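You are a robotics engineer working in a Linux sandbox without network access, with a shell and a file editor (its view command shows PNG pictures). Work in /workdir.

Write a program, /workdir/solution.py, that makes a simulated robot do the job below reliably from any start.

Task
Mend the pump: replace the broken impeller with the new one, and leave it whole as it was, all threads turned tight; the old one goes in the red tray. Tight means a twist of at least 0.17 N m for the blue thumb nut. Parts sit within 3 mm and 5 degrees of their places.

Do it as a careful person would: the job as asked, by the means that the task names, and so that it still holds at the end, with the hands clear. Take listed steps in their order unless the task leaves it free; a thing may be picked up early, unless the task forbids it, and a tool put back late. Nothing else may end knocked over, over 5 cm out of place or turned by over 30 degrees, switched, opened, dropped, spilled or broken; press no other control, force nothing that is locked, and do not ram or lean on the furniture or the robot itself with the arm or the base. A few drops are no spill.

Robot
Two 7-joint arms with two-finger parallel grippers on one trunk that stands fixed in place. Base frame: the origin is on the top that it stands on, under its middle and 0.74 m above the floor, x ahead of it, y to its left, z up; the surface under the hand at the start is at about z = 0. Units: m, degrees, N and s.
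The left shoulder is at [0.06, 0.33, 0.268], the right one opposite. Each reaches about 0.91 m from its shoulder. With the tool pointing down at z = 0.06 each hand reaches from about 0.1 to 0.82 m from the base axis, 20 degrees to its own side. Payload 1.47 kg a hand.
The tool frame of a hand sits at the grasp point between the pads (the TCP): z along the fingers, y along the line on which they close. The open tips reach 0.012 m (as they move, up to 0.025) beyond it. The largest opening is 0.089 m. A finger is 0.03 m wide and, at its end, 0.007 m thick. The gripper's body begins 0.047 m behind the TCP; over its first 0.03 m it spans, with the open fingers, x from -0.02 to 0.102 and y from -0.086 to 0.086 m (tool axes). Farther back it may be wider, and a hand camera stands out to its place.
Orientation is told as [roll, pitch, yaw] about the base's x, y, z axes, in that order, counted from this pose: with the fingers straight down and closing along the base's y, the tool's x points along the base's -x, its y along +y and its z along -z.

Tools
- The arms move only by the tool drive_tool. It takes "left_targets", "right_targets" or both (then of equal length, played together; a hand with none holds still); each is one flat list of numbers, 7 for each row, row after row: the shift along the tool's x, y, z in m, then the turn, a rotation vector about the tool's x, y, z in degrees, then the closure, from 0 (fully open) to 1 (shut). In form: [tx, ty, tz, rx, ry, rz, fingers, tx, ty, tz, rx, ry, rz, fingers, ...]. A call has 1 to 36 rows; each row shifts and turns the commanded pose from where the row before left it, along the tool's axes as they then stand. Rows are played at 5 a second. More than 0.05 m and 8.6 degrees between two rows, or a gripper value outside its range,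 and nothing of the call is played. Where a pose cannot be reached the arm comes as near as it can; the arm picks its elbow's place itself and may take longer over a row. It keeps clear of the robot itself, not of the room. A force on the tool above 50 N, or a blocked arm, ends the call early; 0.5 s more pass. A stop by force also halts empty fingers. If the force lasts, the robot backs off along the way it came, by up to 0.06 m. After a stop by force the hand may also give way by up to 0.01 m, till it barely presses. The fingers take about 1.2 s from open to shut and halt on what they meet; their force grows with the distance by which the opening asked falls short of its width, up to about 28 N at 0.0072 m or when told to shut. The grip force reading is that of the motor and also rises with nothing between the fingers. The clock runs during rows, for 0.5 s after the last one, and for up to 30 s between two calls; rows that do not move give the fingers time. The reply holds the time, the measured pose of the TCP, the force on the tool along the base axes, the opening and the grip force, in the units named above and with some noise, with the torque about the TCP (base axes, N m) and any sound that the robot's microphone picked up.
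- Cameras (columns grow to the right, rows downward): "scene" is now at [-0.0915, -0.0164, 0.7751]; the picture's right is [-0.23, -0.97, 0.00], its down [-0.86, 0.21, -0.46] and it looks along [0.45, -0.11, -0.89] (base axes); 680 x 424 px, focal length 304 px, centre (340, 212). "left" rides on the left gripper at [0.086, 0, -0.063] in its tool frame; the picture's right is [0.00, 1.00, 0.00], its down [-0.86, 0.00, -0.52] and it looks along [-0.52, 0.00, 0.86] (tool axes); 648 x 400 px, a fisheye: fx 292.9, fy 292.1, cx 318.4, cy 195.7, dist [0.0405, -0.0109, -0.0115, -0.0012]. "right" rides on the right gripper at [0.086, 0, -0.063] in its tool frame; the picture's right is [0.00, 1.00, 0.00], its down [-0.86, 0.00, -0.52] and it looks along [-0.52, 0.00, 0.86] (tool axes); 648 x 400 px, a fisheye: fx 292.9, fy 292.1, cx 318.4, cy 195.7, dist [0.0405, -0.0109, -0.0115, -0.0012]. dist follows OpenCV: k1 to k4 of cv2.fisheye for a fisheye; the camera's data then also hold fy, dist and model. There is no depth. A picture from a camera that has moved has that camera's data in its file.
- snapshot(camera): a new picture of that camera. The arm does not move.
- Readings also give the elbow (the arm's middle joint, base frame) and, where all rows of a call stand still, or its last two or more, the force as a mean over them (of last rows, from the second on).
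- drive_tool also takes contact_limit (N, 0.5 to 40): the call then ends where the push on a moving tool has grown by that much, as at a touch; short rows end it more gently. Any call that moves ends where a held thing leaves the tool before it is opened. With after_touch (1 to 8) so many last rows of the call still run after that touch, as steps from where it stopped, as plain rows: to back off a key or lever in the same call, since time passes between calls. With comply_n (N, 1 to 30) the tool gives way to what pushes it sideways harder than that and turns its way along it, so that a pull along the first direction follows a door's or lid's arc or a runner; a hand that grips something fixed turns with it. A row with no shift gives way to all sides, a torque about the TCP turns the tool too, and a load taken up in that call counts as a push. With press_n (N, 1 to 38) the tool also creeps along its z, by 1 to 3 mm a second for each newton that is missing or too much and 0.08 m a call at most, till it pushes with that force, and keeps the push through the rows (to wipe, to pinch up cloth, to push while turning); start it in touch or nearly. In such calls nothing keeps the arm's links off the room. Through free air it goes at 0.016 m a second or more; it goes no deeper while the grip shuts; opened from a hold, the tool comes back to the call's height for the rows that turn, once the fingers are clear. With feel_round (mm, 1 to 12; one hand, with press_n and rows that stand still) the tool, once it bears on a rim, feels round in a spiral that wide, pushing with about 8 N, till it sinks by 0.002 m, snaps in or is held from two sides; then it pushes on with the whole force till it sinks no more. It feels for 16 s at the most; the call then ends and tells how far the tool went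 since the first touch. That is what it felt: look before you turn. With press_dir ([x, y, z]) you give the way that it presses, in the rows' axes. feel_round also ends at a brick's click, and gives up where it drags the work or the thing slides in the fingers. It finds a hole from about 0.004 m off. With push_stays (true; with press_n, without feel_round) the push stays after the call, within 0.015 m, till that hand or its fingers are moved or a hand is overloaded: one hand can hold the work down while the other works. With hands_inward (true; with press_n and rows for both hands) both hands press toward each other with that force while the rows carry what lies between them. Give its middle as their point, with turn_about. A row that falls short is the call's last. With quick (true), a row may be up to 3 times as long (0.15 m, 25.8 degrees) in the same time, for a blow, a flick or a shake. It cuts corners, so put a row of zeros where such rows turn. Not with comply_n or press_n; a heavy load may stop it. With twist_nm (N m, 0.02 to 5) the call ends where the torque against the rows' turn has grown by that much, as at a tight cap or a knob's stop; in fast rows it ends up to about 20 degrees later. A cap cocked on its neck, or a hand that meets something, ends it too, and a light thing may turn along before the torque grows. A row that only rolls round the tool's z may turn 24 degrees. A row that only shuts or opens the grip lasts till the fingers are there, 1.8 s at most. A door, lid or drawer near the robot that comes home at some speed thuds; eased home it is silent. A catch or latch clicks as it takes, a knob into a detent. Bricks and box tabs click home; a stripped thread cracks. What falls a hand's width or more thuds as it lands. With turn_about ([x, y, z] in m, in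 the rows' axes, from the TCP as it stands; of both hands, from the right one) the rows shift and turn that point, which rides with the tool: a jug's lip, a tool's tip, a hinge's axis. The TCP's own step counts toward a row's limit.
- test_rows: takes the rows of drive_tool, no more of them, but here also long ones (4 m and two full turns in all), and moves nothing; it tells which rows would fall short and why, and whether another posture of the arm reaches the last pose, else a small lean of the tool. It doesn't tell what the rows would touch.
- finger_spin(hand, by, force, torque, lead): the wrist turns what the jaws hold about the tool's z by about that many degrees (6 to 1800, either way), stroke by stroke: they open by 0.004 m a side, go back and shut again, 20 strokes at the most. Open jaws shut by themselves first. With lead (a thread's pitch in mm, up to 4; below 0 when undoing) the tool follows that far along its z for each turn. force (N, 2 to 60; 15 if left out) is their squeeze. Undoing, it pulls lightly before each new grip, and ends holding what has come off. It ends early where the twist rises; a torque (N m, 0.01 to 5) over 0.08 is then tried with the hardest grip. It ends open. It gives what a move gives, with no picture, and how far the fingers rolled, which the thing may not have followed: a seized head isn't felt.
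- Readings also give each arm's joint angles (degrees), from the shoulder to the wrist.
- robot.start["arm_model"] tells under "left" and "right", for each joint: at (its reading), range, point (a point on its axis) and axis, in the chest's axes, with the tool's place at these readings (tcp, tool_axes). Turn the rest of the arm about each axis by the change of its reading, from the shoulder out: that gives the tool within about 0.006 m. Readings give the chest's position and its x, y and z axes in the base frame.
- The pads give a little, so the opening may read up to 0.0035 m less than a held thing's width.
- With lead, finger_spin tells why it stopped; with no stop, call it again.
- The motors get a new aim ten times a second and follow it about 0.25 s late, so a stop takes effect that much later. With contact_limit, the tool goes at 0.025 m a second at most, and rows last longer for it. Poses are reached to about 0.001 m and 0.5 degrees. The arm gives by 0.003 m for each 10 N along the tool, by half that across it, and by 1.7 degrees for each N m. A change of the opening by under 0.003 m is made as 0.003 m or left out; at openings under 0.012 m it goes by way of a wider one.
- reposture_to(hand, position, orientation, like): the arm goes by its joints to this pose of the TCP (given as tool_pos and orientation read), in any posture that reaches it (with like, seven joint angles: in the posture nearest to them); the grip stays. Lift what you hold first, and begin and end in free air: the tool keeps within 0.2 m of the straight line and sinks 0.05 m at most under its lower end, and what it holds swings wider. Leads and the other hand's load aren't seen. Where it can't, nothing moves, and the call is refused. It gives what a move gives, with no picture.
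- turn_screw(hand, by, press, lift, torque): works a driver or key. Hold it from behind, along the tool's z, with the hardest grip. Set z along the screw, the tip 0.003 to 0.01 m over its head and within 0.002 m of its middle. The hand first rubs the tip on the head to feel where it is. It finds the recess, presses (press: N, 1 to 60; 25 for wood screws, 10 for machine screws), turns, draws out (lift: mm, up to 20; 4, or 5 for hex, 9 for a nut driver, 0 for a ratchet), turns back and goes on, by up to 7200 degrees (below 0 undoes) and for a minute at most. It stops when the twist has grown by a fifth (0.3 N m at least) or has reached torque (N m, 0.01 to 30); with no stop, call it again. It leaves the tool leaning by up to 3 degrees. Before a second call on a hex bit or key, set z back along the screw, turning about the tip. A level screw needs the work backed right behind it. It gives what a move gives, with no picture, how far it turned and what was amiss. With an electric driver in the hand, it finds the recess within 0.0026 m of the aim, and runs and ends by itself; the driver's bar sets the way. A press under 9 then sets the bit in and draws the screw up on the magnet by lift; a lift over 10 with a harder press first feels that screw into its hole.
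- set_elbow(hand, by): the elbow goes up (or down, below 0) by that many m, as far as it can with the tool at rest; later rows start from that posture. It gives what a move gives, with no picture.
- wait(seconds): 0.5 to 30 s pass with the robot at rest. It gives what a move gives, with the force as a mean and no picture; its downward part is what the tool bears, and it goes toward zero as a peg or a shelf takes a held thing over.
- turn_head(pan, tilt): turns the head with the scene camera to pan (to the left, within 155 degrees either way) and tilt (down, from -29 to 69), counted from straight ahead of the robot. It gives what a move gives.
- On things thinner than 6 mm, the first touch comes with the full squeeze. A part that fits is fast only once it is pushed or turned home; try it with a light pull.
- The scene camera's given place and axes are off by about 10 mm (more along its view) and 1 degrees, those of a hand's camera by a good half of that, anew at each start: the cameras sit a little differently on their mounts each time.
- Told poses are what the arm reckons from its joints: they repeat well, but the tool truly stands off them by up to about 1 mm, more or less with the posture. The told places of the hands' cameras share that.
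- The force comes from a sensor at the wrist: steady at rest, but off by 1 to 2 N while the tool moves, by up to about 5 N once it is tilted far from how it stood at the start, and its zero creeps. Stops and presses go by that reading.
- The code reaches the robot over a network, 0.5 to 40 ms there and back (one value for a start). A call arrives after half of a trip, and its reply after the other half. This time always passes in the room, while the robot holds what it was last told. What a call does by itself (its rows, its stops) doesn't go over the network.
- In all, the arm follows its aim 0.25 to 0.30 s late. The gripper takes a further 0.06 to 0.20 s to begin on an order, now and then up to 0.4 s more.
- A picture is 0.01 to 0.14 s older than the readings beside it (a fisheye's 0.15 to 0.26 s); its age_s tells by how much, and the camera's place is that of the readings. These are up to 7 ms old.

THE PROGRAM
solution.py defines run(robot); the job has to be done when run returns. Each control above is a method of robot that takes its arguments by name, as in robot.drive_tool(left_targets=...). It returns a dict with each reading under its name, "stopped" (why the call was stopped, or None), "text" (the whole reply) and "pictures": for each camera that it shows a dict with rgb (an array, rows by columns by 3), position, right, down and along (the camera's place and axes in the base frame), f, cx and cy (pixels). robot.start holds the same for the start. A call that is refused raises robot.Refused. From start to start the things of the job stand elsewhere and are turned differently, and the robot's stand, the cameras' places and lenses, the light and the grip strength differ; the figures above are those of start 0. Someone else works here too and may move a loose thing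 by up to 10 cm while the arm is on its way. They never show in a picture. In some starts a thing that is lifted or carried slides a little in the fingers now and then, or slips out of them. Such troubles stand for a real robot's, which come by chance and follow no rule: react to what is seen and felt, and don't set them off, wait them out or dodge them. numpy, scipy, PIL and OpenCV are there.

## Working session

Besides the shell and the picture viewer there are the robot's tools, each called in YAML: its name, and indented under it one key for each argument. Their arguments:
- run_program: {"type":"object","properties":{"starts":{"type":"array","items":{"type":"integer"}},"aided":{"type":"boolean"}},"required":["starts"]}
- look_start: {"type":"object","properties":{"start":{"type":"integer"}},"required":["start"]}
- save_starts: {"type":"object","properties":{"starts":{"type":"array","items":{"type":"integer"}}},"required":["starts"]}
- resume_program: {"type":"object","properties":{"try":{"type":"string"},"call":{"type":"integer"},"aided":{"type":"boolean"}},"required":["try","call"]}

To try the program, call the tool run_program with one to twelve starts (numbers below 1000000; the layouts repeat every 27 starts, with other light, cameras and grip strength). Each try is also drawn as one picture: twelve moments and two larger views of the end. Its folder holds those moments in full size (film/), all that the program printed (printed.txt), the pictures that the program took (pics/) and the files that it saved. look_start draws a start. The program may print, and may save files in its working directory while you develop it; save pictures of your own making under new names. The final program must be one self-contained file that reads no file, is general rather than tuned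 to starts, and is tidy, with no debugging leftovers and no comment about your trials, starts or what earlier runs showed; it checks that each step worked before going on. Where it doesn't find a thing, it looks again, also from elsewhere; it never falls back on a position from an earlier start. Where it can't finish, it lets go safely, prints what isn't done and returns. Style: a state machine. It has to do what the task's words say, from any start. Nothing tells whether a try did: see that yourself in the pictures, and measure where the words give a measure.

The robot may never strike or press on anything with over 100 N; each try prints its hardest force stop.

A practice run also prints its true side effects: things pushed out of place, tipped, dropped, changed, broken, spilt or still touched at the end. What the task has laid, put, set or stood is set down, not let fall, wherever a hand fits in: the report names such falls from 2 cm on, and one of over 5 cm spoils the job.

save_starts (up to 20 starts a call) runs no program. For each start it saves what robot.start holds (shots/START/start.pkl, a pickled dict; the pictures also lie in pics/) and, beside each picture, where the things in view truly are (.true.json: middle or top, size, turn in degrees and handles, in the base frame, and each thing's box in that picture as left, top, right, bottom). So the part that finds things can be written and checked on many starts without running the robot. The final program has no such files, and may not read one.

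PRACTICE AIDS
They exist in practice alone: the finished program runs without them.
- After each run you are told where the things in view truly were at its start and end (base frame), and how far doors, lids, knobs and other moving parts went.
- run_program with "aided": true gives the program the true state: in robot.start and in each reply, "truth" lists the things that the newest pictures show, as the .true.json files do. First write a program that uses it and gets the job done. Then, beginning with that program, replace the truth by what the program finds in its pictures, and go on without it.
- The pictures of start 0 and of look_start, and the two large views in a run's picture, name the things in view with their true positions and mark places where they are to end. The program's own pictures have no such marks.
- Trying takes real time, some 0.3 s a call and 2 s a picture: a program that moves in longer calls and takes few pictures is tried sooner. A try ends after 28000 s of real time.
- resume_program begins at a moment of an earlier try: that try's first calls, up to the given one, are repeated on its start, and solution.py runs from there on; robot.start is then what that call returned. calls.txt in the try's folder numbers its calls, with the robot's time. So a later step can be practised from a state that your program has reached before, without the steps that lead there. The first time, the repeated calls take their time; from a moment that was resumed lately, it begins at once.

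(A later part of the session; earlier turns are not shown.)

```bash
cd /workdir && cat src/40_hand.py src/55_threads.py
```

```text
# ---------------------------------------------------------------- the arm

SHOULDER_JOINT = SHOULDER + 0.268 * UP
WIDEST = 0.089
SQUEEZE = 0.008  # by how much the opening asked falls short of a part's width, for the full grip


class Trouble(Exception):
    """A step has not worked out."""


def outward(point):
    return bearing(point - SHOULDER)


def wrist_angle(tool):
    """The last joint's angle: zero where the camera points away from the shoulder."""
    return wrap(outward(tool[:3, 3]) - heading_of(tool))


def arm_line(tool):
    """From the shoulder joint to the wrist joint."""
    axis, forearm = tool[:3, 2], unit(outward(tool[:3, 3])) - UP
    ahead = forearm - (forearm @ axis) * axis
    return tool[:3, 3] - 0.247 * axis - 0.076 * ahead / (np.linalg.norm(ahead) + 1e-9) - SHOULDER_JOINT


def arm_points(tool, opening):
    """Points on the hand, and on the forearm as it stands with the elbow up."""
    line, upper, lower = arm_line(tool), 0.298, 0.351
    span = np.linalg.norm(line)
    slope = math.acos(min((span ** 2 + lower ** 2 - upper ** 2) / (2 * span * lower), 1)) - math.asin(line[2] / span)
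    forearm = frame(SHOULDER_JOINT + line) @ spin(bearing(-line)) @ frame(axes=rotation([0, -math.degrees(slope), 0]))
    return np.vstack([put(tool, hand_points(opening)), put(forearm, FOREARM)])


def upright_tool(point, wrist):
    return tool_pose(point, outward(point) - wrist)


def leg(start, end, step=0.045, turn=8.0, roll=None):
    """Poses along a straight line, rolling the way that keeps the wrist within its range."""
    if roll is None:
        roll = wrap(outward(end[:3, 3]) - outward(start[:3, 3])) + wrist_angle(start) - wrist_angle(end)
    shift, lean = end[:3, 3] - start[:3, 3], lean_of(end) - lean_of(start)
    count = math.ceil(max(np.linalg.norm(shift) / step, (abs(roll) + np.linalg.norm(lean)) / turn, 1) - 1e-6)
    return [tool_pose(start[:3, 3] + share * shift, heading_of(start) + share * roll, lean_of(start) + share * lean)
            for share in np.arange(1, count + 1) / count]


def course(start, end):
    """Like a leg, but bent round the arms' bases and the mast."""
    poses = leg(start, end, step=0.03)
    for post in map(frame, POSTS):
        berth = min(0.19, apart(start, post), apart(end, post))
        for pose in poses:
            pose[:2, 3] = post[:2, 3] + (pose - post)[:2, 3] * max(1, berth / apart(pose, post))
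    return [start, *poses]


def difference(start, end):
    """The step from one pose to another, in millimetres and degrees."""
    step = inverse(start) @ end
    return np.array([*step[:3, 3] * 1000, *rotation_vector(step)])


def on_line(poses, pose):
    """The pose that lies nearest to the given one on a path of like steps."""
    near = min(poses, key=lambda other: np.linalg.norm(difference(other, pose)))
    step = difference(poses[-2], poses[-1])
    rest = step * (difference(near, pose) @ step) / (step @ step + 1e-9)
    return near @ frame(rest[:3] / 1000, rotation(rest[3:]))


class Hand:
    """One arm, with the pose and the opening that it was last told."""

    def __init__(self, robot, side):
        self.robot, self.side, self.reply = robot, side, robot.start
        self.aim, self.opening = self.pose, WIDEST
        self.adrift = False  # whether feeling round has shifted the commanded pose, which shows at the next move

    def read(self, name):
        return self.reply[f"{self.side}_{name}"]

    @property
    def pose(self):
        axes = Rotation.from_euler("xyz", self.read("orientation"), degrees=True).as_matrix()
        return tool_pose(self.read("tool_pos"), 180, rotation_vector(axes))

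    @property
    def gap(self):
        return self.read("finger_gap")

    @property
    def wrung(self):
        """How far the upper arm or the forearm is turned about itself, which creeps up as the arm moves about."""
        joints = np.abs(self.read("joint angles"))
        return max(joints[2], joints[4] - 60)

    def rows(self, poses):
        """The rows for the poses, and where they end. They count in tenths of a millimetre; the rest is carried on."""
        numbers, aim = [], self.aim
        for pose in poses:
            step = inverse(aim) @ pose
            row = np.round([*step[:3, 3], *rotation_vector(step), np.clip(1 - self.opening / WIDEST, 0, 1)], 4)
            numbers, aim = numbers + row.tolist(), aim @ twist(row[:6])
        return {f"{self.side}_targets": numbers}, aim

    def play(self, poses, opening=None, **limit):
        """Drives through the poses; tells whether the force or twist given as a limit ended that early."""
        self.opening = self.opening if opening is None else opening
        for first in range(0, len(poses), 36):
            batch, start = poses[first:first + 36], self.aim
            rows, end = self.rows(batch)
            self.reply = self.robot.drive_tool(**rows, **limit)
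            self.aim, stopped = end, self.reply["stopped"]
            if stopped and "as far along as the tool got" in stopped:
                self.aim = on_line([start, *batch], self.pose)
            elif stopped or (self.adrift and np.linalg.norm(difference(start, end)) > 1):
                self.aim, self.adrift = self.pose, False
            elif np.linalg.norm(difference(end, self.pose)) > 8:
                self.back_out([start, *batch])
                stopped = "the arm falls short of its aim"
            if stopped and limit and "asked" in stopped:
                return True
            if stopped:
                raise Trouble(stopped)
        return False

    def back_out(self, poses):
        """Goes back a little along the way that it came, from where the arm could go no farther."""
        self.aim = self.pose
        reached = np.argmin([np.linalg.norm(difference(pose, self.aim)) for pose in poses])
        rows, _ = self.rows(self.path([poses[max(reached - 2, 0)]]))
        self.reply = self.robot.drive_tool(**rows)
        self.aim = self.pose

    def path(self, goals, **pace):
        poses = [self.aim]
        for goal in goals:
            poses += leg(poses[-1], goal, **pace)
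        return poses[1:]

    def move(self, *goals):
        self.play(self.path(goals))

    def touch(self, goal, force=5.0, step=0.002):
        """Moves slowly toward the goal; tells whether something was met on the way."""
        return self.play(self.path([goal], step=step), contact_limit=force)

    def set_fingers(self, opening):
        self.play([self.aim], opening)

    def rest(self):
        """Lets the arm come to rest. Rows only add up steps, so the readings have to tell where they have led."""
        self.reply = self.robot.wait(seconds=0.5)
        self.aim = self.aim @ twist(0.5 * difference(self.aim, self.pose) * (0.001, 0.001, 0.001, 1, 1, 1))

    def feel_round(self):
        """Presses down and feels round for the hole."""
        rows, _ = self.rows([self.aim] * 3)
        self.reply = self.robot.drive_tool(**rows, press_n=10, feel_round=4, press_dir=(-self.aim[2, :3]).tolist())
        self.aim, self.adrift = self.pose, not self.reply["stopped"]
        if "left the tool" in (self.reply["stopped"] or ""):
            raise Trouble(self.reply["stopped"])

    def reaches(self, *goals):
        rows, _ = self.rows(self.path(goals, step=0.15, turn=45))
        return "every row is in reach" in self.robot.test_rows(**rows)["text"]

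    def raise_elbow(self):
        if self.wrung > 40:
            self.reply = self.robot.set_elbow(hand=self.side, by=0.3)

    def reposture(self, goal, like):
        angles = Rotation.from_matrix(goal[:3, :3] @ tool_pose((0, 0, 0), 180)[:3, :3].T).as_euler("xyz", degrees=True)
        self.reply = self.robot.reposture_to(hand=self.side, position=goal[:3, 3].tolist(),
                                             orientation=angles.tolist(), like=like)
        self.aim = self.pose


# ---------------------------------------------------------------- the threads

SWEEPS = [(-144, 144), (-144, 96), (-96, 144), (-96, 96), (-144, 48), (-48, 144), (-48, 48)]  # of the wrist angle
NUT_OPENING = 0.034
SNUG, TIGHT, FIRM = 0.1, 0.17, 0.3  # N m: where a nut bears, what the task asks, and what is aimed at


class Spanner:
    """Turns one thumb nut on its stud, stroke by stroke. A growing wrist angle tightens it."""

    def __init__(self, mechanic, nut):
        self.mechanic, self.hand, self.nut = mechanic, mechanic.hand, nut
        self.low, self.high = next((sweep for sweep in SWEEPS if self.has_room(*sweep)), (0, 0))
        if self.low == self.high:
            raise Trouble("there is no room to turn the nut")
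        self.strokes = range(math.ceil(2 * 360 * THREAD / PITCH / (self.high - self.low)))
        self.idle_force, self.idle_torque = 0.0, 0.0  # what the wrist reads with open fingers

    @property
    def height(self):
        return self.nut.pose[2, 3] - self.nut.seat[2, 3]

    def tool(self, wrist, height):
        """The grip on the nut at some height above its seat, with the finger tips well clear of the housing."""
        tips = max(height + KNURL.centre - DEPTH, 0.0035)
        return upright_tool(put(self.nut.seat, (tips + finger_reach(KNURL.width)) * UP), wrist)

    def has_room(self, low, high):
        tools, relief = [self.tool(wrist, 0) for wrist in range(low, high + 1, 24)], self.mechanic.bench.relief()
        return (all(relief.rise_needed(put(tool, surface(WRIST, 0.02)), 0.01) < 0 for tool in tools)
                and self.hand.reaches(raised(tools[0], 0.05), *tools[::2], tools[-1]))

    def take_hold(self, wrist):
        """Opens the fingers, rolls to the wrist angle and grips the nut."""
        start, end = self.tool(wrist_angle(self.hand.aim), self.height), self.tool(wrist, self.height)
        if apart(self.hand.aim, start) > 0.003 or self.hand.aim[2, 3] > start[2, 3] + 0.012:
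            self.hand.set_fingers(NUT_OPENING + 0.006)
            self.mechanic.travel(raised(end, 0.03))
            if not self.mechanic.descend(end):
                raise Trouble("something is in the way of the nut")
        else:
            self.hand.play([self.hand.aim] + leg(self.hand.aim, start) + leg(start, end, turn=24), NUT_OPENING)
        self.idle_force, self.idle_torque = self.hand.read("force")[2], self.hand.read("ft_torque")[2]
        self.mechanic.grasp(self.nut, KNURL)

    def turn(self, wrist, **limit):
        """Rolls to the wrist angle, following the thread; tells whether the twist rose to the limit."""
        start, before = self.hand.aim, wrist_angle(self.hand.aim)
        end = raised(start @ spin(wrist - before), PITCH * (before - wrist) / 360)
        stopped = self.hand.play(leg(start, end, turn=24), **limit)
        sunk = PITCH * (wrist_angle(self.hand.aim) - before) / 360
        self.nut.pose = raised(self.nut.seat, np.clip(self.height - sunk, 0, THREAD))
        return stopped

    def unscrew(self):
        """Ends holding the nut, once a light pull shows that it has left the thread."""
        for _ in self.strokes:
            self.take_hold(self.high)
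            self.turn(self.low)
            if self.height > THREAD - PITCH / 2 and self.comes_away():
                self.mechanic.take(self.nut, KNURL)
                return self.mechanic.lift()
        raise Trouble("the nut does not come off its thread")

    def comes_away(self):
        hold = inverse(self.hand.pose) @ self.nut.pose
        self.hand.play([raised(self.hand.aim, 0.003)] * 3)
        free = self.hand.read("force")[2] - self.idle_force > -2.5
        if free:
            self.nut.pose = self.hand.pose @ hold
        return free

    def run_down(self):
        """Turns the nut until it bears on the housing; tells whether it has got there."""
        snags = 0
        for _ in self.strokes:
            self.take_hold(self.low)
            snags = snags + 1 if self.turn(self.high, twist_nm=SNUG) else 0
            if snags and self.height < 0.0015:
                return True
            if snags > 1:  # a new grip has not helped
                break
        return False

    def tighten(self):
        """Turns on by small steps and gives the greatest twist that the nut has withstood."""
        self.take_hold(self.low)
        greatest = 0.0
        for wrist in range(self.low + 5, self.high, 5):
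            self.turn(wrist)
            greatest = max(greatest, self.hand.read("ft_torque")[2] - self.idle_torque)
            if greatest >= FIRM:
                break
        return greatest

    def let_go(self):
        self.hand.set_fingers(NUT_OPENING + 0.006)
        self.hand.move(raised(self.hand.aim, 0.035))
```

```bash
cd /workdir && cat src/50_mechanic.py
```

```text
# ---------------------------------------------------------------- looking, fetching and setting down

CLEARANCE = 0.015
HOVER = 0.05
LOOKOUTS = [tool_pose((0.36, -0.38, 0.36), 0), tool_pose((0.36, -0.14, 0.36), 0), tool_pose((0.30, 0.06, 0.36), 40)]
CALIBRATION = [(-120, 0.04, 0.2), (-60, -0.05, 0.17), (0, 0.05, 0.2), (0, -0.05, 0.17),
               (60, 0.05, 0.17), (120, -0.04, 0.2), (120, 0.04, 0.17)]  # wrist angle, sideways, height
IN_HAND = (0.0004, 0.0006, 0.004, 0.3, 3, 4)


def strain(tool):
    """How awkward a pose is for the arm."""
    wrist, span, lean = abs(wrist_angle(tool)), np.linalg.norm(arm_line(tool)), np.linalg.norm(lean_of(tool))
    flips = lean > 36 and not 75 < wrist < 110  # leant far, the tool has to stay square to the forearm
    if wrist > 152 or span > 0.645 or flips:
        return math.inf
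    return (wrist / 120) ** 4 + lean / 4 + 120 * max(0.15 - span, span - 0.61, 0)


def least_tilt(hold, pitches):
    """How nearly upright a part that is held so can be turned."""
    return min(tilt(pitched_tool((0, 0, 0), 0, pitch) @ hold) for pitch in pitches)


class Mechanic:
    """What the right hand can do with the things on the bench."""

    def __init__(self, robot, bench):
        self.robot, self.bench, self.hand = robot, bench, Hand(robot, "right")
        self.camera = Camera(robot.start["pictures"]["right"], self.hand.pose)
        self.load, self.grip = None, None  # the part in the fingers, and how they have taken it
        self.hold = None  # its pose in the tool's frame
        self.rounds = itertools.cycle([((0, 0, 0), 0), ((-0.07, 0, 0), -45), ((-0.03, -0.05, 0), 45)])

    # -------- moving

    def route(self, goal, relief):
        """Straight up, across at no more height than is needed, and straight down."""
        def height(tool):
            load = [put(tool @ self.hold, self.load.points)] if self.load else []
            points = np.vstack([arm_points(tool, self.hand.opening), *load])
            return tool[2, 3] + max(relief.rise_needed(points, 0.02) + CLEARANCE, 0)

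        poses = course(self.hand.aim, goal)
        needed = ndimage.maximum_filter([height(pose) for pose in poses], 3)
        heights = np.minimum(np.maximum.accumulate(needed), np.maximum.accumulate(needed[::-1])[::-1])
        return [at_height(pose, z) for pose, z in zip(poses, heights)]

    def travel(self, goal):
        """Goes to the goal; down into a narrow place it feels its way."""
        relief = self.bench.relief()
        narrow = relief.room(arm_points(goal, self.hand.opening)) < 0.01
        self.hand.move(*self.route(goal, relief), *([] if narrow else [goal]))
        if narrow and not self.descend(goal):
            raise Trouble("something is in the way of the hand")
        self.hand.raise_elbow()

    def choose(self, options, opening, extra_cost=lambda tool: 0, relief=None):
        """The best of some tool poses: with room round it, easy on the wrist, and in reach."""
        relief, ranked = relief or self.bench.relief(), []
        for tool in (tool for tool in options if strain(tool) < math.inf):
            room = relief.room(arm_points(tool, opening))
            roll = abs(wrist_angle(tool) - wrist_angle(self.hand.aim))
            cost = strain(tool) + extra_cost(tool) + roll / 180 + 0.02 / (room + 0.005) if room >= 0 else math.inf
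            if cost < math.inf:
                ranked.append((cost, tool))
        for _, tool in sorted(ranked, key=lambda option: option[0])[:30]:
            across = self.route(tool, relief)
            if self.hand.reaches(*across[:-1:3], across[-1], tool):
                return tool
        return None

    def descend(self, tool):
        """Lowers the open fingers with care; tells whether they have got there."""
        return not self.hand.touch(tool, step=0.005) or self.hand.aim[2, 3] < tool[2, 3] + 0.002

    # -------- looking

    def look(self):
        self.hand.rest()
        picture = self.robot.snapshot(camera="right")["pictures"]["right"]
        view = View(self.camera, picture, self.hand.pose, self.hand.gap)
        if self.bench.pump is not None:
            self.bench.clutter = carve(self.bench.clutter, [view])
        return view

    def blindness(self, tool, points, part):
        """The share of the points that other things than the part would hide from the camera."""
        eye = (tool @ self.camera.mount)[:3, 3]
        return np.mean(nearest(self.bench.screens(part), eye, points - eye) < 1)

    def look_at(self, point, heights, unlike=None, part=None):
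        """A picture from above the point, if there is a way to take one; `unlike` is a heading to keep away from."""
        points = put(part.pose, part.marks) if part else point + [0.02 * unit(angle) for angle in range(0, 360, 45)]

        def drawback(tool):
            return 20 * apart(tool, frame(point)) + 6 * self.blindness(tool, points, part)

        headings, relief = range(0, 360, 15), self.bench.relief(overhang=2 * OVERHANG)
        if unlike is not None:
            headings = [heading for heading in headings if 55 < abs(wrap(heading - unlike)) < 125]
        for height in heights:
            tools = [tool_pose(point + height * UP + ahead * unit(heading), heading)
                     for heading in headings for ahead in (0, 0.04)]
            tool = self.choose(tools, self.hand.opening, drawback, relief)
            if tool is not None:
                self.travel(tool)
                return [self.look()]
        return []

    def look_round(self):
        """Pictures of the whole table, from other places than the last time."""
        views, (shift, roll) = [], next(self.rounds)
        for lookout in LOOKOUTS:
            self.travel(frame(shift) @ lookout @ spin(roll))
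            views.append(self.look())
        return views

    def measure_pump(self, guess, views):
        """Pictures from all round the pump give its pose and the camera's true mounting together."""
        centre, away = at_height(guess, 0)[:3, 3], outward(guess[:3, 3])
        self.travel(tool_pose(centre + 0.34 * UP, away))
        views = [*views, self.look()]
        for wrist, sideways, height in CALIBRATION:
            tool = tool_pose(centre + sideways * unit(away - wrist + 90) + height * UP, away - wrist)
            if self.hand.reaches(tool):
                self.hand.move(tool)
                views.append(self.look())
        knobs = [solid for stud in STUDS for solid in placed(KNOB, raised(stud, BOSS_TOP))]
        leeway, mount = (0.02, 0.02, 0, 0, 0, 8), (0.006, 0.006, 0.006, 0.8, 0.8, 0.8)
        pose, _ = fit(knobs[::2], guess, views, leeway, spans=(45, 30, 15, 8), mount_leeway=mount,
                      match=View.match_knobs)
        pose, support = fit(PLATE + HOUSING + knobs, pose, views, leeway, mount_leeway=mount)
        if support < SURE:
            raise Trouble("the pump does not look as it should")
        return pose, views

    def recognise(self, part, views):
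        """Whether the part is where it is thought to be; if so, its pose is made exact."""
        leeway = STANDING if tilt(part.pose) < 1 else LYING
        pose, score = part.refine(part.pose, views, leeway, self.bench.screens(part))
        if score > SURE:
            part.pose = pose
        return score > SURE

    def spot(self, part, views):
        """Whether the pictures show the part anywhere; if so, that is its pose."""
        pose, score = self.bench.locate(part, views)
        if score > SURE:
            part.seen_at(pose)
        return score > SURE

    def follow_up(self, part, views):
        """The same, but a doubtful find is first looked at from close by, which adds to the pictures."""
        pose, score = self.bench.locate(part, views)
        if score > PLAIN:
            part.seen_at(pose)
        elif score > 0.45:
            point, heights = put(pose, part.middle), (0.09, 0.15, 0.22)
            views += self.look_at(point, heights)
            views += self.look_at(point, heights, heading_of(self.hand.aim))
            self.spot(part, views)
        return part.place != ASTRAY

    def search(self, part):
        """Looks for a part where it was last seen, then round that place, and then all over the table."""
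        part.place, views = ASTRAY, []
        centre = at_height(self.bench.pump if part.pose is None else part.pose, 0)[:3, 3]
        for point in [centre, centre] + [centre + 0.12 * unit(angle) for angle in range(0, 360, 90)]:
            views += self.look_at(point, (0.22, 0.3), heading_of(views[-1].tool) if len(views) == 1 else None)
            if len(views) > 1 and self.follow_up(part, views):
                return
        if not self.follow_up(part, views + self.look_round()):
            raise Trouble(f"the {part.name} is not to be found")

    def measure_hold(self, view):
        """Finds how the load now sits in the fingers; tells whether the picture shows it there."""
        pose = view.tool @ self.hold
        about = tool_pose(put(pose, self.grip.centre * UP), heading_of(view.tool))
        pose, score = self.load.refine(pose, [view], IN_HAND, self.bench.screens(), about)
        if score > 0.5:
            self.hold = inverse(view.tool) @ pose
        return score > 0.5

    # -------- fetching

    def grasp(self, part, grip):
        self.hand.set_fingers(grip.width - SQUEEZE)
        if not -0.004 < self.hand.gap - grip.width < 0.003:
            raise Trouble(f"the fingers have not closed on the {part.name}")

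    def take(self, part, grip):
        """Counts a grasped part as the load; the jaws have drawn it to their middle."""
        self.load, self.grip, self.hold, part.place = part, grip, inverse(self.hand.pose) @ part.pose, HAND
        self.hold[1, 3] -= put(self.hold, grip.centre * UP)[1]

    def plan_grip(self, part):
        """Opens the fingers for the best grip that has room; gives it, and the tool's pose in the part's frame."""
        def drawback(tool):
            hold = inverse(tool) @ part.pose
            if part.tumbled:
                later = least_tilt(hold, [*STEEP, *PITCHES])
            else:
                later = (180 - tilt(hold)) / 2 + (strain(part.seat @ inverse(hold)) if part.period == 360 else 0)
            return later + 6 * self.blindness(tool, put(part.pose, part.marks), part)

        grips, pitches = ([part.rescue], PITCHES[:-2]) if part.tumbled else (part.grips, PITCHES)
        for overhang, grip, slack in itertools.product((OVERHANG, 0), grips, (0.016, 0.008)):
            relief = self.bench.relief(part, overhang)
            tool = self.choose(part.grip_poses(grip, pitches), grip.width + slack, drawback, relief)
            if tool is not None:
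                self.hand.set_fingers(grip.width + slack)
                return grip, inverse(part.pose) @ tool
        part.place = CORNERED
        raise Trouble(f"there is no room to take hold of the {part.name}")

    def approach(self, part, relative, way_out=HOVER * UP):
        """Brings the open fingers round a loose part, looking on the way; tells whether it is still there."""
        tool = part.pose @ relative
        views = self.look_at(at_height(part.pose, tool[2, 3])[:3, 3], (HOVER, 0.1, 0.16), heading_of(tool), part)
        views = [view for view in views if part.shows_in(view, part.pose, self.bench.screens(part))]
        if views and not self.recognise(part, views):
            return False
        self.travel(frame(way_out) @ part.pose @ relative)
        if not self.recognise(part, views + [self.look()]):
            return False
        measured = part.pose
        self.hand.move(frame(way_out) @ measured @ relative)
        if not self.descend(measured @ relative):
            return False
        view = self.look()
        hidden = not part.shows_in(view, measured, self.bench.screens(part))
        there = hidden or (self.recognise(part, [view]) and apart(part.pose, measured) < 0.0025)
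        part.pose = measured
        return there

    def pick_up(self, part):
        grip, relative = self.plan_grip(part)
        if part.place == SEAT:
            self.travel(raised(part.pose @ relative, 0.03))
            if not self.descend(part.pose @ relative):
                raise Trouble(f"something is in the way of the {part.name}")
        elif not self.approach(part, relative):
            part.place = ASTRAY
            raise Trouble(f"the {part.name} is not where it was seen")
        self.grasp(part, grip)
        self.take(part, grip)
        self.lift()

    def plan_pinch(self, part, grip):
        """A tool pose that holds a cornered part, if only by the pads' edge, and the way out along the fingers."""
        opening, solids, back = grip.width + 0.008, self.bench.solids(part), frame((0, 0, -0.06))
        hand = [hand_points(opening) - by * UP for by in (0, 0.005, 0.025, 0.045)]

        def drawback(outside):
            tool = outside @ inverse(back)
            hold = inverse(tool) @ part.pose
            aside, _, deep = put(hold, grip.centre * UP)
            swept = np.vstack([*hand, *(put(hold, part.points) - by * UP for by in (0.02, 0.035, 0.05, 0.065))])
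            gap = self.bench.gap(put(tool, swept), solids) if deep < finger_reach(grip.width) else 0
            return 0.02 / gap + 300 * abs(aside) + 600 * deep if gap > 0.002 else math.inf

        tools = [tool @ back for tool in part.grip_poses(grip, range(-32, 33, 8), (-0.011, -0.006, 0, 0.006, 0.011))]
        for overhang in (OVERHANG, 0):
            outside = self.choose(tools, opening, drawback, self.bench.relief(part, overhang))
            if outside is not None:
                self.hand.set_fingers(opening)
                return outside @ inverse(back), outside[:3, :3] @ back[:3, 3]
        raise Trouble(f"there is no way to get at the {part.name}")

    def draw_out(self, part):
        grip = part.rescue if part.tumbled else part.grips[0]
        tool, way_out = self.plan_pinch(part, grip)
        if not self.approach(part, inverse(part.pose) @ tool, way_out):
            part.place = ASTRAY
            raise Trouble(f"the {part.name} is not where it was seen")
        self.grasp(part, grip)
        self.take(part, grip)
        self.hand.touch(frame(way_out) @ self.hand.aim, force=12, step=0.004)
        self.lift()

    def lift(self):
        """Draws the load straight up, till it is clear of any pins."""
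        part, start = self.load, self.hand.aim
        rise = max(self.bench.relief().rise_needed(put(start @ self.hold, part.points), 0) + 0.002, 0.008)
        if self.hand.touch(raised(start, rise), force=12, step=0.004):
            self.hand.move(start)
            self.release(ASTRAY)
            raise Trouble(f"the {part.name} does not come off")

    # -------- setting down

    def release(self, place):
        part = self.load
        part.pose, part.place, self.load = self.hand.pose @ self.hold, place, None
        self.hand.set_fingers(self.grip.width + 0.012)
        self.hand.move(raised(self.hand.aim, 0.035))

    def confirm(self, part):
        """Sees how a part that was let go has come to rest."""
        if part.tumbled or not self.recognise(part, [self.look()]):
            self.search(part)

    def landed(self, tool, level):
        """The tool at the height where the load, or else a finger, meets the level."""
        tips = put(tool, surface(fingers(self.grip.width + 0.012)) + 0.001 * UP)
        return raised(tool, level - min(self.load.bottom(tool @ self.hold), tips[:, 2].min()))

    def landings(self, spots, level, pitches=PITCHES):
        """Tool poses that set the load down over one of the spots."""
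        for pitch in pitches:
            tool = pitched_tool((0, 0, 0), 0, pitch)
            tool = self.landed(frame(-put(tool @ self.hold, self.load.middle)) @ tool, level)
            for spot, heading in itertools.product(spots, range(0, 360, 15)):
                yield frame((*spot[:2], 0)) @ spin(heading) @ tool

    def set_down(self, level):
        """Lowers the load and lets go, if it comes to bear on the level; tells whether it has."""
        part, landing = self.load, self.landed(self.hand.aim, level)
        met = self.hand.touch(raised(landing, -0.008), force=3.5, step=0.003)
        if not met or self.hand.aim[2, 3] > landing[2, 3] + 0.007:
            return False
        pose = self.hand.pose @ self.hold
        self.release(LOOSE)
        if not part.tumbled:
            part.pose = part.resting(put(pose, part.middle), level, bearing(pose[:, 0]))
        return True

    def berths(self):
        """Tool poses that set the load down on a bare spot, as nearly upright as the arm can turn it."""
        part, spots = self.load, list(self.bench.parking(self.load, self.hand.aim[:3, 3]))
        choices = [self.landings([spot], 0) for spot in spots]
        if least_tilt(self.hold, STEEP) < least_tilt(self.hold, PITCHES):
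            choices.insert(0, self.landings(spots, 0, STEEP))
        for tools in choices:
            tool = self.choose(tools, self.grip.width + 0.012,
                               lambda tool: tilt(tool @ self.hold) + 500 * part.bottom(tool @ self.hold))
            if tool is not None:
                yield tool

    def park(self):
        part = self.load
        for tool in self.berths():
            spot = put(tool @ self.hold, part.middle) * (1, 1, 0)
            self.travel(raised(tool, 0.02))
            view = self.look()
            if view.is_bare(spot, part.radius + 0.01, placed(part.shape + part.trim, view.tool @ self.hold)):
                self.measure_hold(view)
                if self.set_down(0):
                    return self.confirm(part)
                self.bench.distrust(spot, part.radius)
                raise Trouble(f"the {part.name} finds no footing")
        raise Trouble(f"there is no room to set the {part.name} down")

    def lay_in_tray(self):
        part, tray = self.load, self.bench.tray
        spots = put(tray.pose, [(along, 0, 0) for along in (0, 0.025, -0.025)])
        tool = self.choose(self.landings(spots, TRAY_FLOOR), self.grip.width + 0.012,
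                           lambda tool: 20 * apart(tool @ self.hold, tray.pose) + tilt(tool @ self.hold) / 10)
        if tool is None:
            raise Trouble("the tray is out of reach")
        self.travel(raised(tool, 0.04))
        if tray.likeness(tray.pose, [self.look()], self.bench.screens(tray)) < 0.7:
            tray.place = ASTRAY
            raise Trouble("the tray is not where it was seen")
        if not self.set_down(TRAY_FLOOR):
            raise Trouble(f"the {part.name} finds no footing in the tray")
        if not self.bench.shows_in_tray(part, self.look()):
            self.search(part)
        if not self.bench.is_in_tray(put(part.pose, part.middle)):
            raise Trouble(f"the {part.name} has not stayed in the tray")
        part.place = SCRAPPED

    def insert(self, seat, entry):
        """Lowers the load over the pins, which it meets `entry` above the seat; gives the pose that it has come to."""
        part, hand = self.load, self.hand
        tool = self.choose([seat @ spin(yaw) @ inverse(self.hold) for yaw in range(0, 360, part.period or 15)],
                           self.grip.width + 0.012)
        if tool is None:
            raise Trouble(f"the {part.name} cannot be brought to its seat")
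        seat = tool @ self.hold
        self.travel(raised(tool, entry + CLEARANCE))
        for _ in range(3):
            if not self.measure_hold(self.look()):
                raise Trouble(f"the {part.name} does not sit well in the fingers")
            tool = seat @ inverse(self.hold)
            home = tool[2, 3]
            hand.move(raised(tool, entry + 0.008))
            hand.touch(raised(tool, -0.002), force=4)
            if hand.pose[2, 3] > home + entry - 0.003:
                hand.feel_round()
            if home + 0.0015 < hand.pose[2, 3] < home + entry - 0.002:
                hand.touch(at_height(hand.pose, home - 0.002), force=12)
            if hand.pose[2, 3] < home + 0.002:
                return seat
            self.lift()
            hand.move(at_height(hand.aim, home + entry + CLEARANCE))
        raise Trouble(f"the {part.name} does not go onto its seat")

    def fit_on_pins(self, pin_top, rest=0.0):
        """Puts the load on its pins, where it comes to rest that far above its seat, and sees that it has."""
        part = self.load
        seat = self.insert(raised(part.seat, rest), pin_top - rest)
        self.release(LOOSE)
        part.pose = seat
        self.confirm(part)
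        if not part.sits_at(seat):
            raise Trouble(f"the {part.name} does not sit in its place")
        part.pose, part.place = seat, SEAT

    # -------- after trouble

    def come_free(self):
        """Lifts the load clear, if the fingers still have it; opens them otherwise."""
        self.hand.rest()
        if self.load and self.hand.gap < self.grip.width - 0.004:
            self.load.pose, self.load.place, self.load = self.hand.pose @ self.hold, ASTRAY, None
        if self.load:
            self.lift()
        elif self.hand.opening < self.hand.gap - 0.002:
            self.hand.set_fingers(min(self.hand.gap + 0.012, WIDEST))

    def take_stock(self):
        """Looks over the table; what is not seen where it was is astray."""
        views = self.look_round()
        for part in self.bench.parts:
            if part.place == LOOSE and not self.recognise(part, views):
                part.place = ASTRAY
```

```bash
cd /workdir && cat src/60_job.py src/90_debug.py
```

```text
# ---------------------------------------------------------------- the job

PATIENCE = 12  # how often a state may be entered
WRUNG = 65  # degrees from which the arm is unwound
# A tool pose and joint angles for each arm: the left out of the way, the right ready for work.
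LEFT_REST = tool_pose((0.26, 0.30, 0.52), 205), [55, -42, -18, 98, -14, 122, -120]
RIGHT_REST = tool_pose((0.39, 0, 0.38), 45), [45, 0, 0, 88, 0, 88, 0]  # with the upper arm upright


class State(enum.Enum):
    READY_ARMS = "getting the arms ready"
    UNWIND = "unwinding the arm"
    SURVEY = "finding the pump"
    SEARCH = "looking for a part"
    DRAW_OUT = "getting a part out of a tight spot"
    SET_RIGHT = "standing a fallen part up"
    REMOVE_NUT = "taking a nut off"
    REMOVE_HOUSING = "taking the housing off"
    SCRAP_OLD = "putting the old impeller in the tray"
    FIT_NEW = "fitting the new impeller"
    FIT_HOUSING = "putting the housing back"
    PLACE_NUT = "putting a nut on its stud"
    RUN_DOWN = "screwing a nut down"
    TIGHTEN = "tightening a nut"
    INSPECT = "looking the work over"
    RECOVER = "recovering"
    FINISH = "finishing"


class Job:
    """The state machine. Each state does one piece of work and checks it; what is left to do decides the next."""

    def __init__(self, robot):
        self.robot, self.bench = robot, Bench()
        self.mechanic = Mechanic(robot, self.bench)
        self.hand = self.mechanic.hand
        self.tight, self.inspected = set(), False

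    def run(self, state=State.READY_ARMS):
        visits = collections.Counter()
        while state is not State.FINISH and visits[state] < PATIENCE:
            visits[state] += state is not State.UNWIND
            try:
                getattr(self, state.name.lower())()
                state = self.next_state(state)
            except (Trouble, self.robot.Refused) as trouble:
                print(f"While {state.value}: {trouble}")
                state = State.RECOVER
        self.finish()

    def next_state(self, last):
        bench = self.bench
        opening = bench.new.place != SEAT
        due = {State.UNWIND: self.hand.wrung > WRUNG and last is not State.UNWIND,
               State.SURVEY: bench.pump is None,
               State.SEARCH: bench.lying(ASTRAY),
               State.DRAW_OUT: bench.lying(CORNERED),
               State.SET_RIGHT: bench.fallen(),
               State.REMOVE_NUT: (opening or bench.housing.place != SEAT) and self.nuts(SEAT),
               State.REMOVE_HOUSING: opening and bench.housing.place == SEAT,
               State.SCRAP_OLD: bench.old.place != SCRAPPED,
               State.FIT_NEW: opening,
               State.FIT_HOUSING: bench.housing.place != SEAT,
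               State.RUN_DOWN: self.raised_nuts(),
               State.PLACE_NUT: self.nuts(LOOSE),
               State.TIGHTEN: len(self.tight) < len(bench.nuts),
               State.INSPECT: not self.inspected}
        return next((state for state in due if due[state]), State.FINISH)

    def nuts(self, place):
        return [nut for nut in self.bench.nuts if nut.place == place]

    def raised_nuts(self):
        return [nut for nut in self.nuts(SEAT) if nut.pose[2, 3] > nut.seat[2, 3] + 0.003]

    # -------- the states

    def ready_arms(self):
        left, right = Hand(self.robot, "left"), self.hand
        left.play(leg(left.aim, at_height(left.aim, 0.45), roll=0), opening=0.02)
        left.reposture(*LEFT_REST)
        right.play(leg(right.aim, at_height(right.aim, 0.4), roll=0))
        right.reposture(*RIGHT_REST)

    def unwind(self):
        with contextlib.suppress(Trouble):  # wrung, the arm may not get all the way
            self.mechanic.travel(RIGHT_REST[0])
        for _ in range(3):
            if self.hand.wrung > 30 and self.hand.pose[2, 3] > 0.25:
                with contextlib.suppress(self.robot.Refused):
                    self.hand.reposture(*RIGHT_REST)

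    def survey(self):
        mechanic, bench = self.mechanic, self.bench
        views = mechanic.look_round()
        mechanic.camera.learn_table(views)
        guess = find_pump(views)
        if guess is None:
            raise Trouble("the pump is not to be found")
        pose, views = mechanic.measure_pump(guess, views)
        bench.place_pump(pose)
        bench.clutter = carve(bench.clutter, views)
        bench.account_for(bench.solids())
        for part in bench.lying(ASTRAY):
            mechanic.spot(part, views)
            bench.account_for(part.solids)

    def search(self):
        part = self.bench.lying(ASTRAY)[0]
        self.mechanic.search(part)
        self.bench.account_for(part.solids)

    def draw_out(self):
        part = self.bench.lying(CORNERED)[0]
        self.mechanic.search(part)
        self.mechanic.draw_out(part)
        self.mechanic.park()

    def set_right(self):
        self.mechanic.pick_up(self.bench.fallen()[0])
        self.mechanic.park()

    def remove_nut(self):
        Spanner(self.mechanic, self.nuts(SEAT)[0]).unscrew()
        self.mechanic.park()

    def remove_housing(self):
        self.mechanic.pick_up(self.bench.housing)
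        self.mechanic.park()

    def scrap_old(self):
        self.mechanic.pick_up(self.bench.old)
        self.mechanic.lay_in_tray()

    def fit_new(self):
        self.mechanic.pick_up(self.bench.new)
        if self.mechanic.grip is HUB:  # too short a hold to go far with: it is only to get it out of a tight spot
            self.mechanic.park()
        else:
            self.mechanic.fit_on_pins(SHAFT_TOP)

    def fit_housing(self):
        self.mechanic.pick_up(self.bench.housing)
        self.mechanic.fit_on_pins(STUD_TOP)

    def place_nut(self):
        self.mechanic.pick_up(self.nuts(LOOSE)[0])
        self.mechanic.fit_on_pins(STUD_TOP - BOSS_TOP, rest=THREAD)

    def run_down(self):
        nut = self.raised_nuts()[0]
        spanner = Spanner(self.mechanic, nut)
        if not spanner.run_down():
            spanner.unscrew()
            raise Trouble("the nut does not run down its thread")
        nut.pose = nut.seat
        spanner.let_go()

    def tighten(self):
        nut = next(nut for nut in self.bench.nuts if nut not in self.tight)
        spanner = Spanner(self.mechanic, nut)
        twist_held = spanner.tighten()
        spanner.let_go()
        if twist_held < 1.2 * TIGHT:
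            raise Trouble("the nut is not tight yet")
        self.tight.add(nut)

    def inspect(self):
        mechanic, bench = self.mechanic, self.bench
        views = mechanic.look_at(bench.tray.pose[:3, 3], (0.15, 0.22, 0.3), part=bench.tray) or mechanic.look_round()
        if not any(bench.shows_in_tray(bench.old, view) for view in views):
            bench.old.place = bench.tray.place = ASTRAY
            raise Trouble("the old impeller is not to be seen in the tray")
        views = mechanic.look_at(bench.pump[:3, 3], (0.12, 0.2))
        views += mechanic.look_at(bench.pump[:3, 3], (0.12, 0.2), unlike=heading_of(self.hand.aim))
        for part in (bench.housing, *bench.nuts):
            if not (views and mechanic.recognise(part, views) and part.sits_at(part.seat)):
                raise Trouble(f"the {part.name} does not sit in its place")
            part.pose = part.seat
        self.inspected = True

    def recover(self):
        self.mechanic.come_free()
        if self.hand.wrung > WRUNG:
            self.unwind()
        if self.mechanic.load:
            self.mechanic.park()
        self.mechanic.take_stock()

    def finish(self):
        """Empties the hand, takes it out of the way, and tells what is not done."""
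        mechanic, bench, hand = self.mechanic, self.bench, self.hand
        mishaps = contextlib.suppress(Trouble, self.robot.Refused)
        with mishaps:
            mechanic.come_free()
            if mechanic.load:
                mechanic.park()
        if mechanic.load:
            with mishaps:
                hand.touch(at_height(hand.aim, 0.0), force=3.5, step=0.005)
            with mishaps:
                mechanic.release(LOOSE)
        with mishaps:
            mechanic.travel(LOOKOUTS[1])
        wanted = {part: SCRAPPED if part is bench.old else SEAT for part in bench.parts if part is not bench.tray}
        undone = [f"{part.name} {part.place}, not {place}" for part, place in wanted.items() if part.place != place]
        undone += ["nut not tightened" for nut in bench.nuts if nut not in self.tight]
        print("Not done: " + "; ".join(undone) + "." if undone else "The pump is mended.")


def run(robot):
    Job(robot).run()


# ================= DEV ONLY
import pickle, re, time, traceback, os
np.set_printoptions(precision=2, suppress=True, linewidth=250)
_log = open('log.txt', 'w'); _pics = []; _S = dict(t=0, truth={}, n=0, n0=0)
def L(*a):
    print(f"{_S['t']:6.1f}", *a, file=_log, flush=True)
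def _mm(p): return np.round(np.asarray(p)[:3, 3] * 1000, 1).tolist() if np.ndim(p) == 2 else np.round(np.asarray(p) * 1000, 1).tolist()
def _P(p): return 'none' if p is None else f"{_mm(p)} yaw{bearing(p[:, 0]):.1f} tilt{tilt(p):.1f}"
def _T(p): return f"{_mm(p)} w{wrist_angle(p):.0f} lean{np.round(lean_of(p)[:2], 1).tolist()}"
class Spy:
    def __init__(s, r): s.r = r; s.start = r.start; s.Refused = r.Refused; s.n = _S['n0']
    def __getattr__(s, name):
        def call(**k):
            s.n += 1
            rep = getattr(s.r, name)(**k)
            _S['t'] = rep.get('time', _S['t']) or _S['t']; _S['n'] = s.n
            if name == 'snapshot':
                _S['pic'] = rep['pictures'].get('right'); _S['truth'] = rep.get('truth')
            elif name == 'test_rows':
                if 'every row is in reach' not in rep['text']: L('   test_rows', rep['text'][:110].replace('\n', ' '))
            elif name != 'wait':
                o = {a: b for a, b in k.items() if 'targets' not in a and a not in ('position', 'orientation', 'like')}
                L(f"   #{s.n} {name[:5]}", len(k.get('right_targets', [])) // 7, o or '', _mm(rep['right_tool_pos']), rep['right_orientation'], 'F', rep['right_force'], 'Tz', rep['right_ft_torque'][2], 'gap', rep['right_finger_gap'], 'J', [round(rep['right_joint angles'][i]) for i in (2, 4, 6)], (rep['stopped'] or '')[:150], [l for l in rep['text'].split('\n') if 'sound' in l.lower()] or '')
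                extra = [l for l in rep['text'].split('\n') if l.strip() and not re.match(r'(time|left_|right_|chest |head pan|truth|right joints|left joints|stops so far)', l)]
                if extra and not rep['stopped'] and name != 'set_elbow': L('      TEXT', ' | '.join(extra)[:400])
            return rep
        return call
def _wrap(cls, name, show):
    f = getattr(cls, name)
    def g(self, *a, **k):
        try: r = f(self, *a, **k)
        except Trouble as e:
            if cls is Job: L(f'!! {name}:', str(e)[:110])
            raise
        t = show(self, a, r)
        if t is not None: L(name, t)
        return r
    setattr(cls, name, g)
def _truth(part, pose):
    t = _S['truth']
    if not t or pose is None: return ''
    t = t['things'] if isinstance(t, dict) else t
    key = {'nut': 'blue thumb nut', 'housing': 'pump housing', 'old impeller': 'broken impeller', 'new impeller': 'new impeller', 'tray': 'red tray'}[part.name]
    c = [o for o in t if o['name'] == key and 'centre' in o]
    if not c: return 'truth none'
    mid = put(pose, (-0.003 if key == 'pump housing' else 0, 0, part.height / 2))
    o = min(c, key=lambda o: np.linalg.norm(mid - o['centre']))
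    return f"err{_mm(mid - o['centre'])} tt{o['tilt']} ty{o['yaw']:.0f}"
def _look(s, a, v):
    _pics.append(dict(pic=_S['pic'], tool=v.tool, gap=s.hand.gap, truth=_S['truth'], t=_S['t'], n=_S['n'], mount=s.camera.mount.copy(), table=s.camera.table, hold=s.hold if s.load else None, load=s.load and s.load.name,
                      pump=s.bench.pump, parts=[(p.pose, p.place) for p in s.bench.parts], clutter=s.bench.clutter.astype(np.float16)))
    return f'{len(_pics) - 1} {_T(v.tool)}'
_refine = Part.refine
def _ref(s, *a, **k):
    r = _S['fit'] = _refine(s, *a, **k); return r
Part.refine = _ref
_wrap(Mechanic, 'look', _look)
_wrap(Mechanic, 'choose', lambda s, a, r: 'none' if r is None else _T(r))
_wrap(Mechanic, 'measure_pump', lambda s, a, r: _P(r[0]))
_wrap(Mechanic, 'measure_hold', lambda s, a, r: f"{s.load.name} {_S['fit'][1]:.2f} {_mm(s.hold)} tilt{tilt(s.hand.pose @ s.hold):.1f} yaw{bearing(s.hold[:, 0]):.1f} {_truth(s.load, s.hand.pose @ s.hold)}")
_wrap(Mechanic, 'recognise', lambda s, a, r: f"{a[0].name} n{len(a[1])} {_S['fit'][1]:.2f} {_P(_S['fit'][0])} {_truth(a[0], _S['fit'][0])}")
_wrap(Bench, 'locate', lambda s, a, r: f"{a[0].name} n{len(a[1])} {r[1]:.2f} {_P(r[0])} {_truth(a[0], r[0])}")
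_wrap(View, 'is_bare', lambda s, a, r: None if r else 'NO')
_wrap(Mechanic, 'take', lambda s, a, r: f"{a[0].name} {_mm(s.hold)}")
_wrap(Mechanic, 'release', lambda s, a, r: a[0])
_wrap(Mechanic, 'insert', lambda s, a, r: 'ok')
_wrap(Spanner, 'tighten', lambda s, a, r: f'twist {r:.2f}')
_wrap(Spanner, 'run_down', lambda s, a, r: f'{r} height {s.height * 1000:.1f} sweep {s.low} {s.high}')
_states = []
def _plain(o): return {k: v for k, v in vars(o).items() if isinstance(v, (np.ndarray, float, int, str, bool, type(None)))}
def _trans(s, a, r):
    m = s.mechanic
    _states.append(pickle.dumps(dict(t=_S['t'], state=r.name, cam=_plain(m.camera), bench=_plain(s.bench), parts=[_plain(p) for p in s.bench.parts], hand=_plain(s.hand), n=_S['n'], tight=[s.bench.nuts.index(n) for n in s.tight])))
    return f"-> {r.name} call {_S['n']}"
_wrap(Job, 'next_state', _trans)
for _st in State: _wrap(Job, _st.name.lower(), lambda s, a, r: None)
def _restore(robot):
    best = None
    for f in open('/workdir/resume.txt').read().split():
        for b in pickle.load(open(f'/workdir/runs/{f}/states.pkl', 'rb')):
            d = pickle.loads(b); miss = abs(d['t'] - robot.start['time']) + 100 * np.linalg.norm(d['hand']['aim'][:3, 3] - robot.start['right_tool_pos'])
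            if best is None or miss < best[0]: best = (miss, d)
    d = best[1]; print('resumed', d['state'], round(best[0], 2)); _S['n0'] = d['n'] + 1
    robot.start['pictures'] = robot.snapshot(camera='right')['pictures']
    job = Job(Spy(robot)); m = job.mechanic
    for o, v in [(m.camera, d['cam']), (job.bench, d['bench']), (job.hand, d['hand'])]: vars(o).update(v)
    for p, v in zip(job.bench.parts, d['parts']): vars(p).update({k: v[k] for k in ('pose', 'place', 'seat')})
    job.tight = {job.bench.nuts[i] for i in d['tight']}
    return job, State[d['state']]
def run(robot):
    try:
        job, state = _restore(robot) if robot.start['time'] > 1 else (Job(Spy(robot)), State.READY_ARMS)
        globals().get('_experiment', lambda job, state: job.run(state))(job, state)
    except Exception:
        L(traceback.format_exc()); print('EXC at', _S['t'], traceback.format_exc()[-110:])
    print('end', _S['t'])
    pickle.dump(_pics, open('log.pkl', 'wb')); pickle.dump(_states, open('states.pkl', 'wb'))
```

```bash
cd /workdir && python3 tmp/hl.py; ls runs | tail -30; cat tmp/cls.py; cat tmp/95_exp_drop.py
```

```text
{'name': 'pump housing', 'centre': [0.202, -0.113, 0.102], 'size': [0.127, 0.103, 0.058], 'yaw': -36.0, 'tilt': 48, 'foot_top_z': [0.032, 0.171]}
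{'name': 'pump housing', 'centre': [0.266, -0.007, 0.103], 'size': [0.127, 0.103, 0.058], 'yaw': -120.0, 'tilt': 6, 'foot_top_z': [0.066, 0.14]}
038_start204
038_start205
038_start206
038_start207
038_start208
038_start209
038_start210
038_start211
039_start204
039_start211
040_start165
040_start166
040_start168
040_start174
041_start169
041_start177
041_start181
041_start183
042_start184
042_start185
042_start186
042_start187
042_start188
042_start189
042_start190
042_start191
042_start192
042_start193
042_start194
042_start195
import sys,re,time; sys.path.insert(0,'tmp')
from t7 import *
import pickle
cases=[]
for run in sys.argv[1:]:
    last=None; L=open(f'runs/{run}/log.txt').read().split('\n')
    for l in L:
        m=re.match(r'\s*([\d.]+) look (\d+) ',l)
        if m: last=int(m[2])
        m=re.match(r'\s*([\d.]+) locate (nut|new impeller) n(\d+) ([\d.]+) (.*)',l)
        if m and int(m[3])==2 and (m[2]!="nut" or "NUT" in __import__("os").environ) and re.search(r'tt(\d+)',l) and int(re.search(r'tt(\d+)',l)[1])>0:
            cases.append((run,last,m[2],float(m[4]),l))
for run,k,name,sc,l in cases:
    b,V,log=W(run,k); p=b.nuts[0] if name=='nut' else b.new
    p.place=ASTRAY; t=time.time()
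    r=b.locate(p,[V[k-1],V[k]])
    key={'nut':'blue thumb nut'}.get(name,name)
    c=[o for e in (log[k],log[k-1]) for o in things(e) if o['name']==key and 'centre' in o]
    mid=put(r[0],(0,0,p.height/2)) if r[0] is not None else np.zeros(3)
    o=min(c,key=lambda o:np.linalg.norm(mid-o['centre']))
    print(run[-3:],k,name[:3],'was %.2f %5s'%(sc,re.search(r'tilt([\d.]+)',l)[1]),'| now %.2f tilt %.0f true %d'%(r[1],tilt(r[0]) if r[0] is not None else -1,o['tilt']),'err %.1f'%(1000*np.linalg.norm(mid-o['centre'])),'%.1fs'%(time.time()-t),flush=True)


def _settle(job, state=State.RECOVER):
    visits = collections.Counter()
    while state in (State.RECOVER, State.UNWIND, State.SEARCH, State.SET_RIGHT):
        visits[state] += 1
        if visits[state] > 4: return False
        try:
            getattr(job, state.name.lower())(); state = job.next_state(state)
        except (Trouble, job.robot.Refused) as t:
            state = State.RECOVER
    return True


def _drop(job, rng, height):
    m, b, h = job.mechanic, job.bench, job.hand
    part = m.load
    for spot in b.parking(part, h.aim[:3, 3]):
        tool = m.choose([pitched_tool(spot + (height + 0.03) * UP, hd, -64) for hd in range(0, 360, 15)], 0.06, lambda t: 5 * rng.random())
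        if tool is not None: break
    m.travel(tool)
    h.set_fingers(m.grip.width + 0.02)
    part.pose, part.place, m.load = h.pose @ m.hold, ASTRAY, None
    job.robot.wait(seconds=2)
    t0 = _S['t']; m.look(); tr = [o for o in _S['truth'] if 'centre' in o and o['name'] == {'nut': 'blue thumb nut', 'housing': 'pump housing'}.get(part.name, part.name) and o['centre'][2] < 0.07]
    L('DROPPED', part.name, _mm(spot), [(o['centre'], o['tilt']) for o in tr])
    ok = _settle(job)
    L('RESCUE', part.name, ok, round(_S['t'] - t0), part.place, _P(part.pose), _truth(part, part.pose))
    return ok


def _experiment(job, state):
    m, b = job.mechanic, job.bench
    rng = np.random.default_rng(int(abs(job.hand.pose[1, 3]) * 1e5))
    job.ready_arms(); job.survey(); _settle(job, job.next_state(State.SURVEY))
    nut = b.nuts[0]
    Spanner(m, nut).unscrew()
    for part in (nut, nut, nut, b.new, b.new):
        for _ in range(3):
            try:
                if not m.load: m.pick_up(part)
                break
            except Trouble as t:
                L('!! pick', t); _settle(job)
        if not m.load or not _drop(job, rng, rng.uniform(0.015, 0.035)):
            part.place = SCRAPPED
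            break
    job.finish()
```

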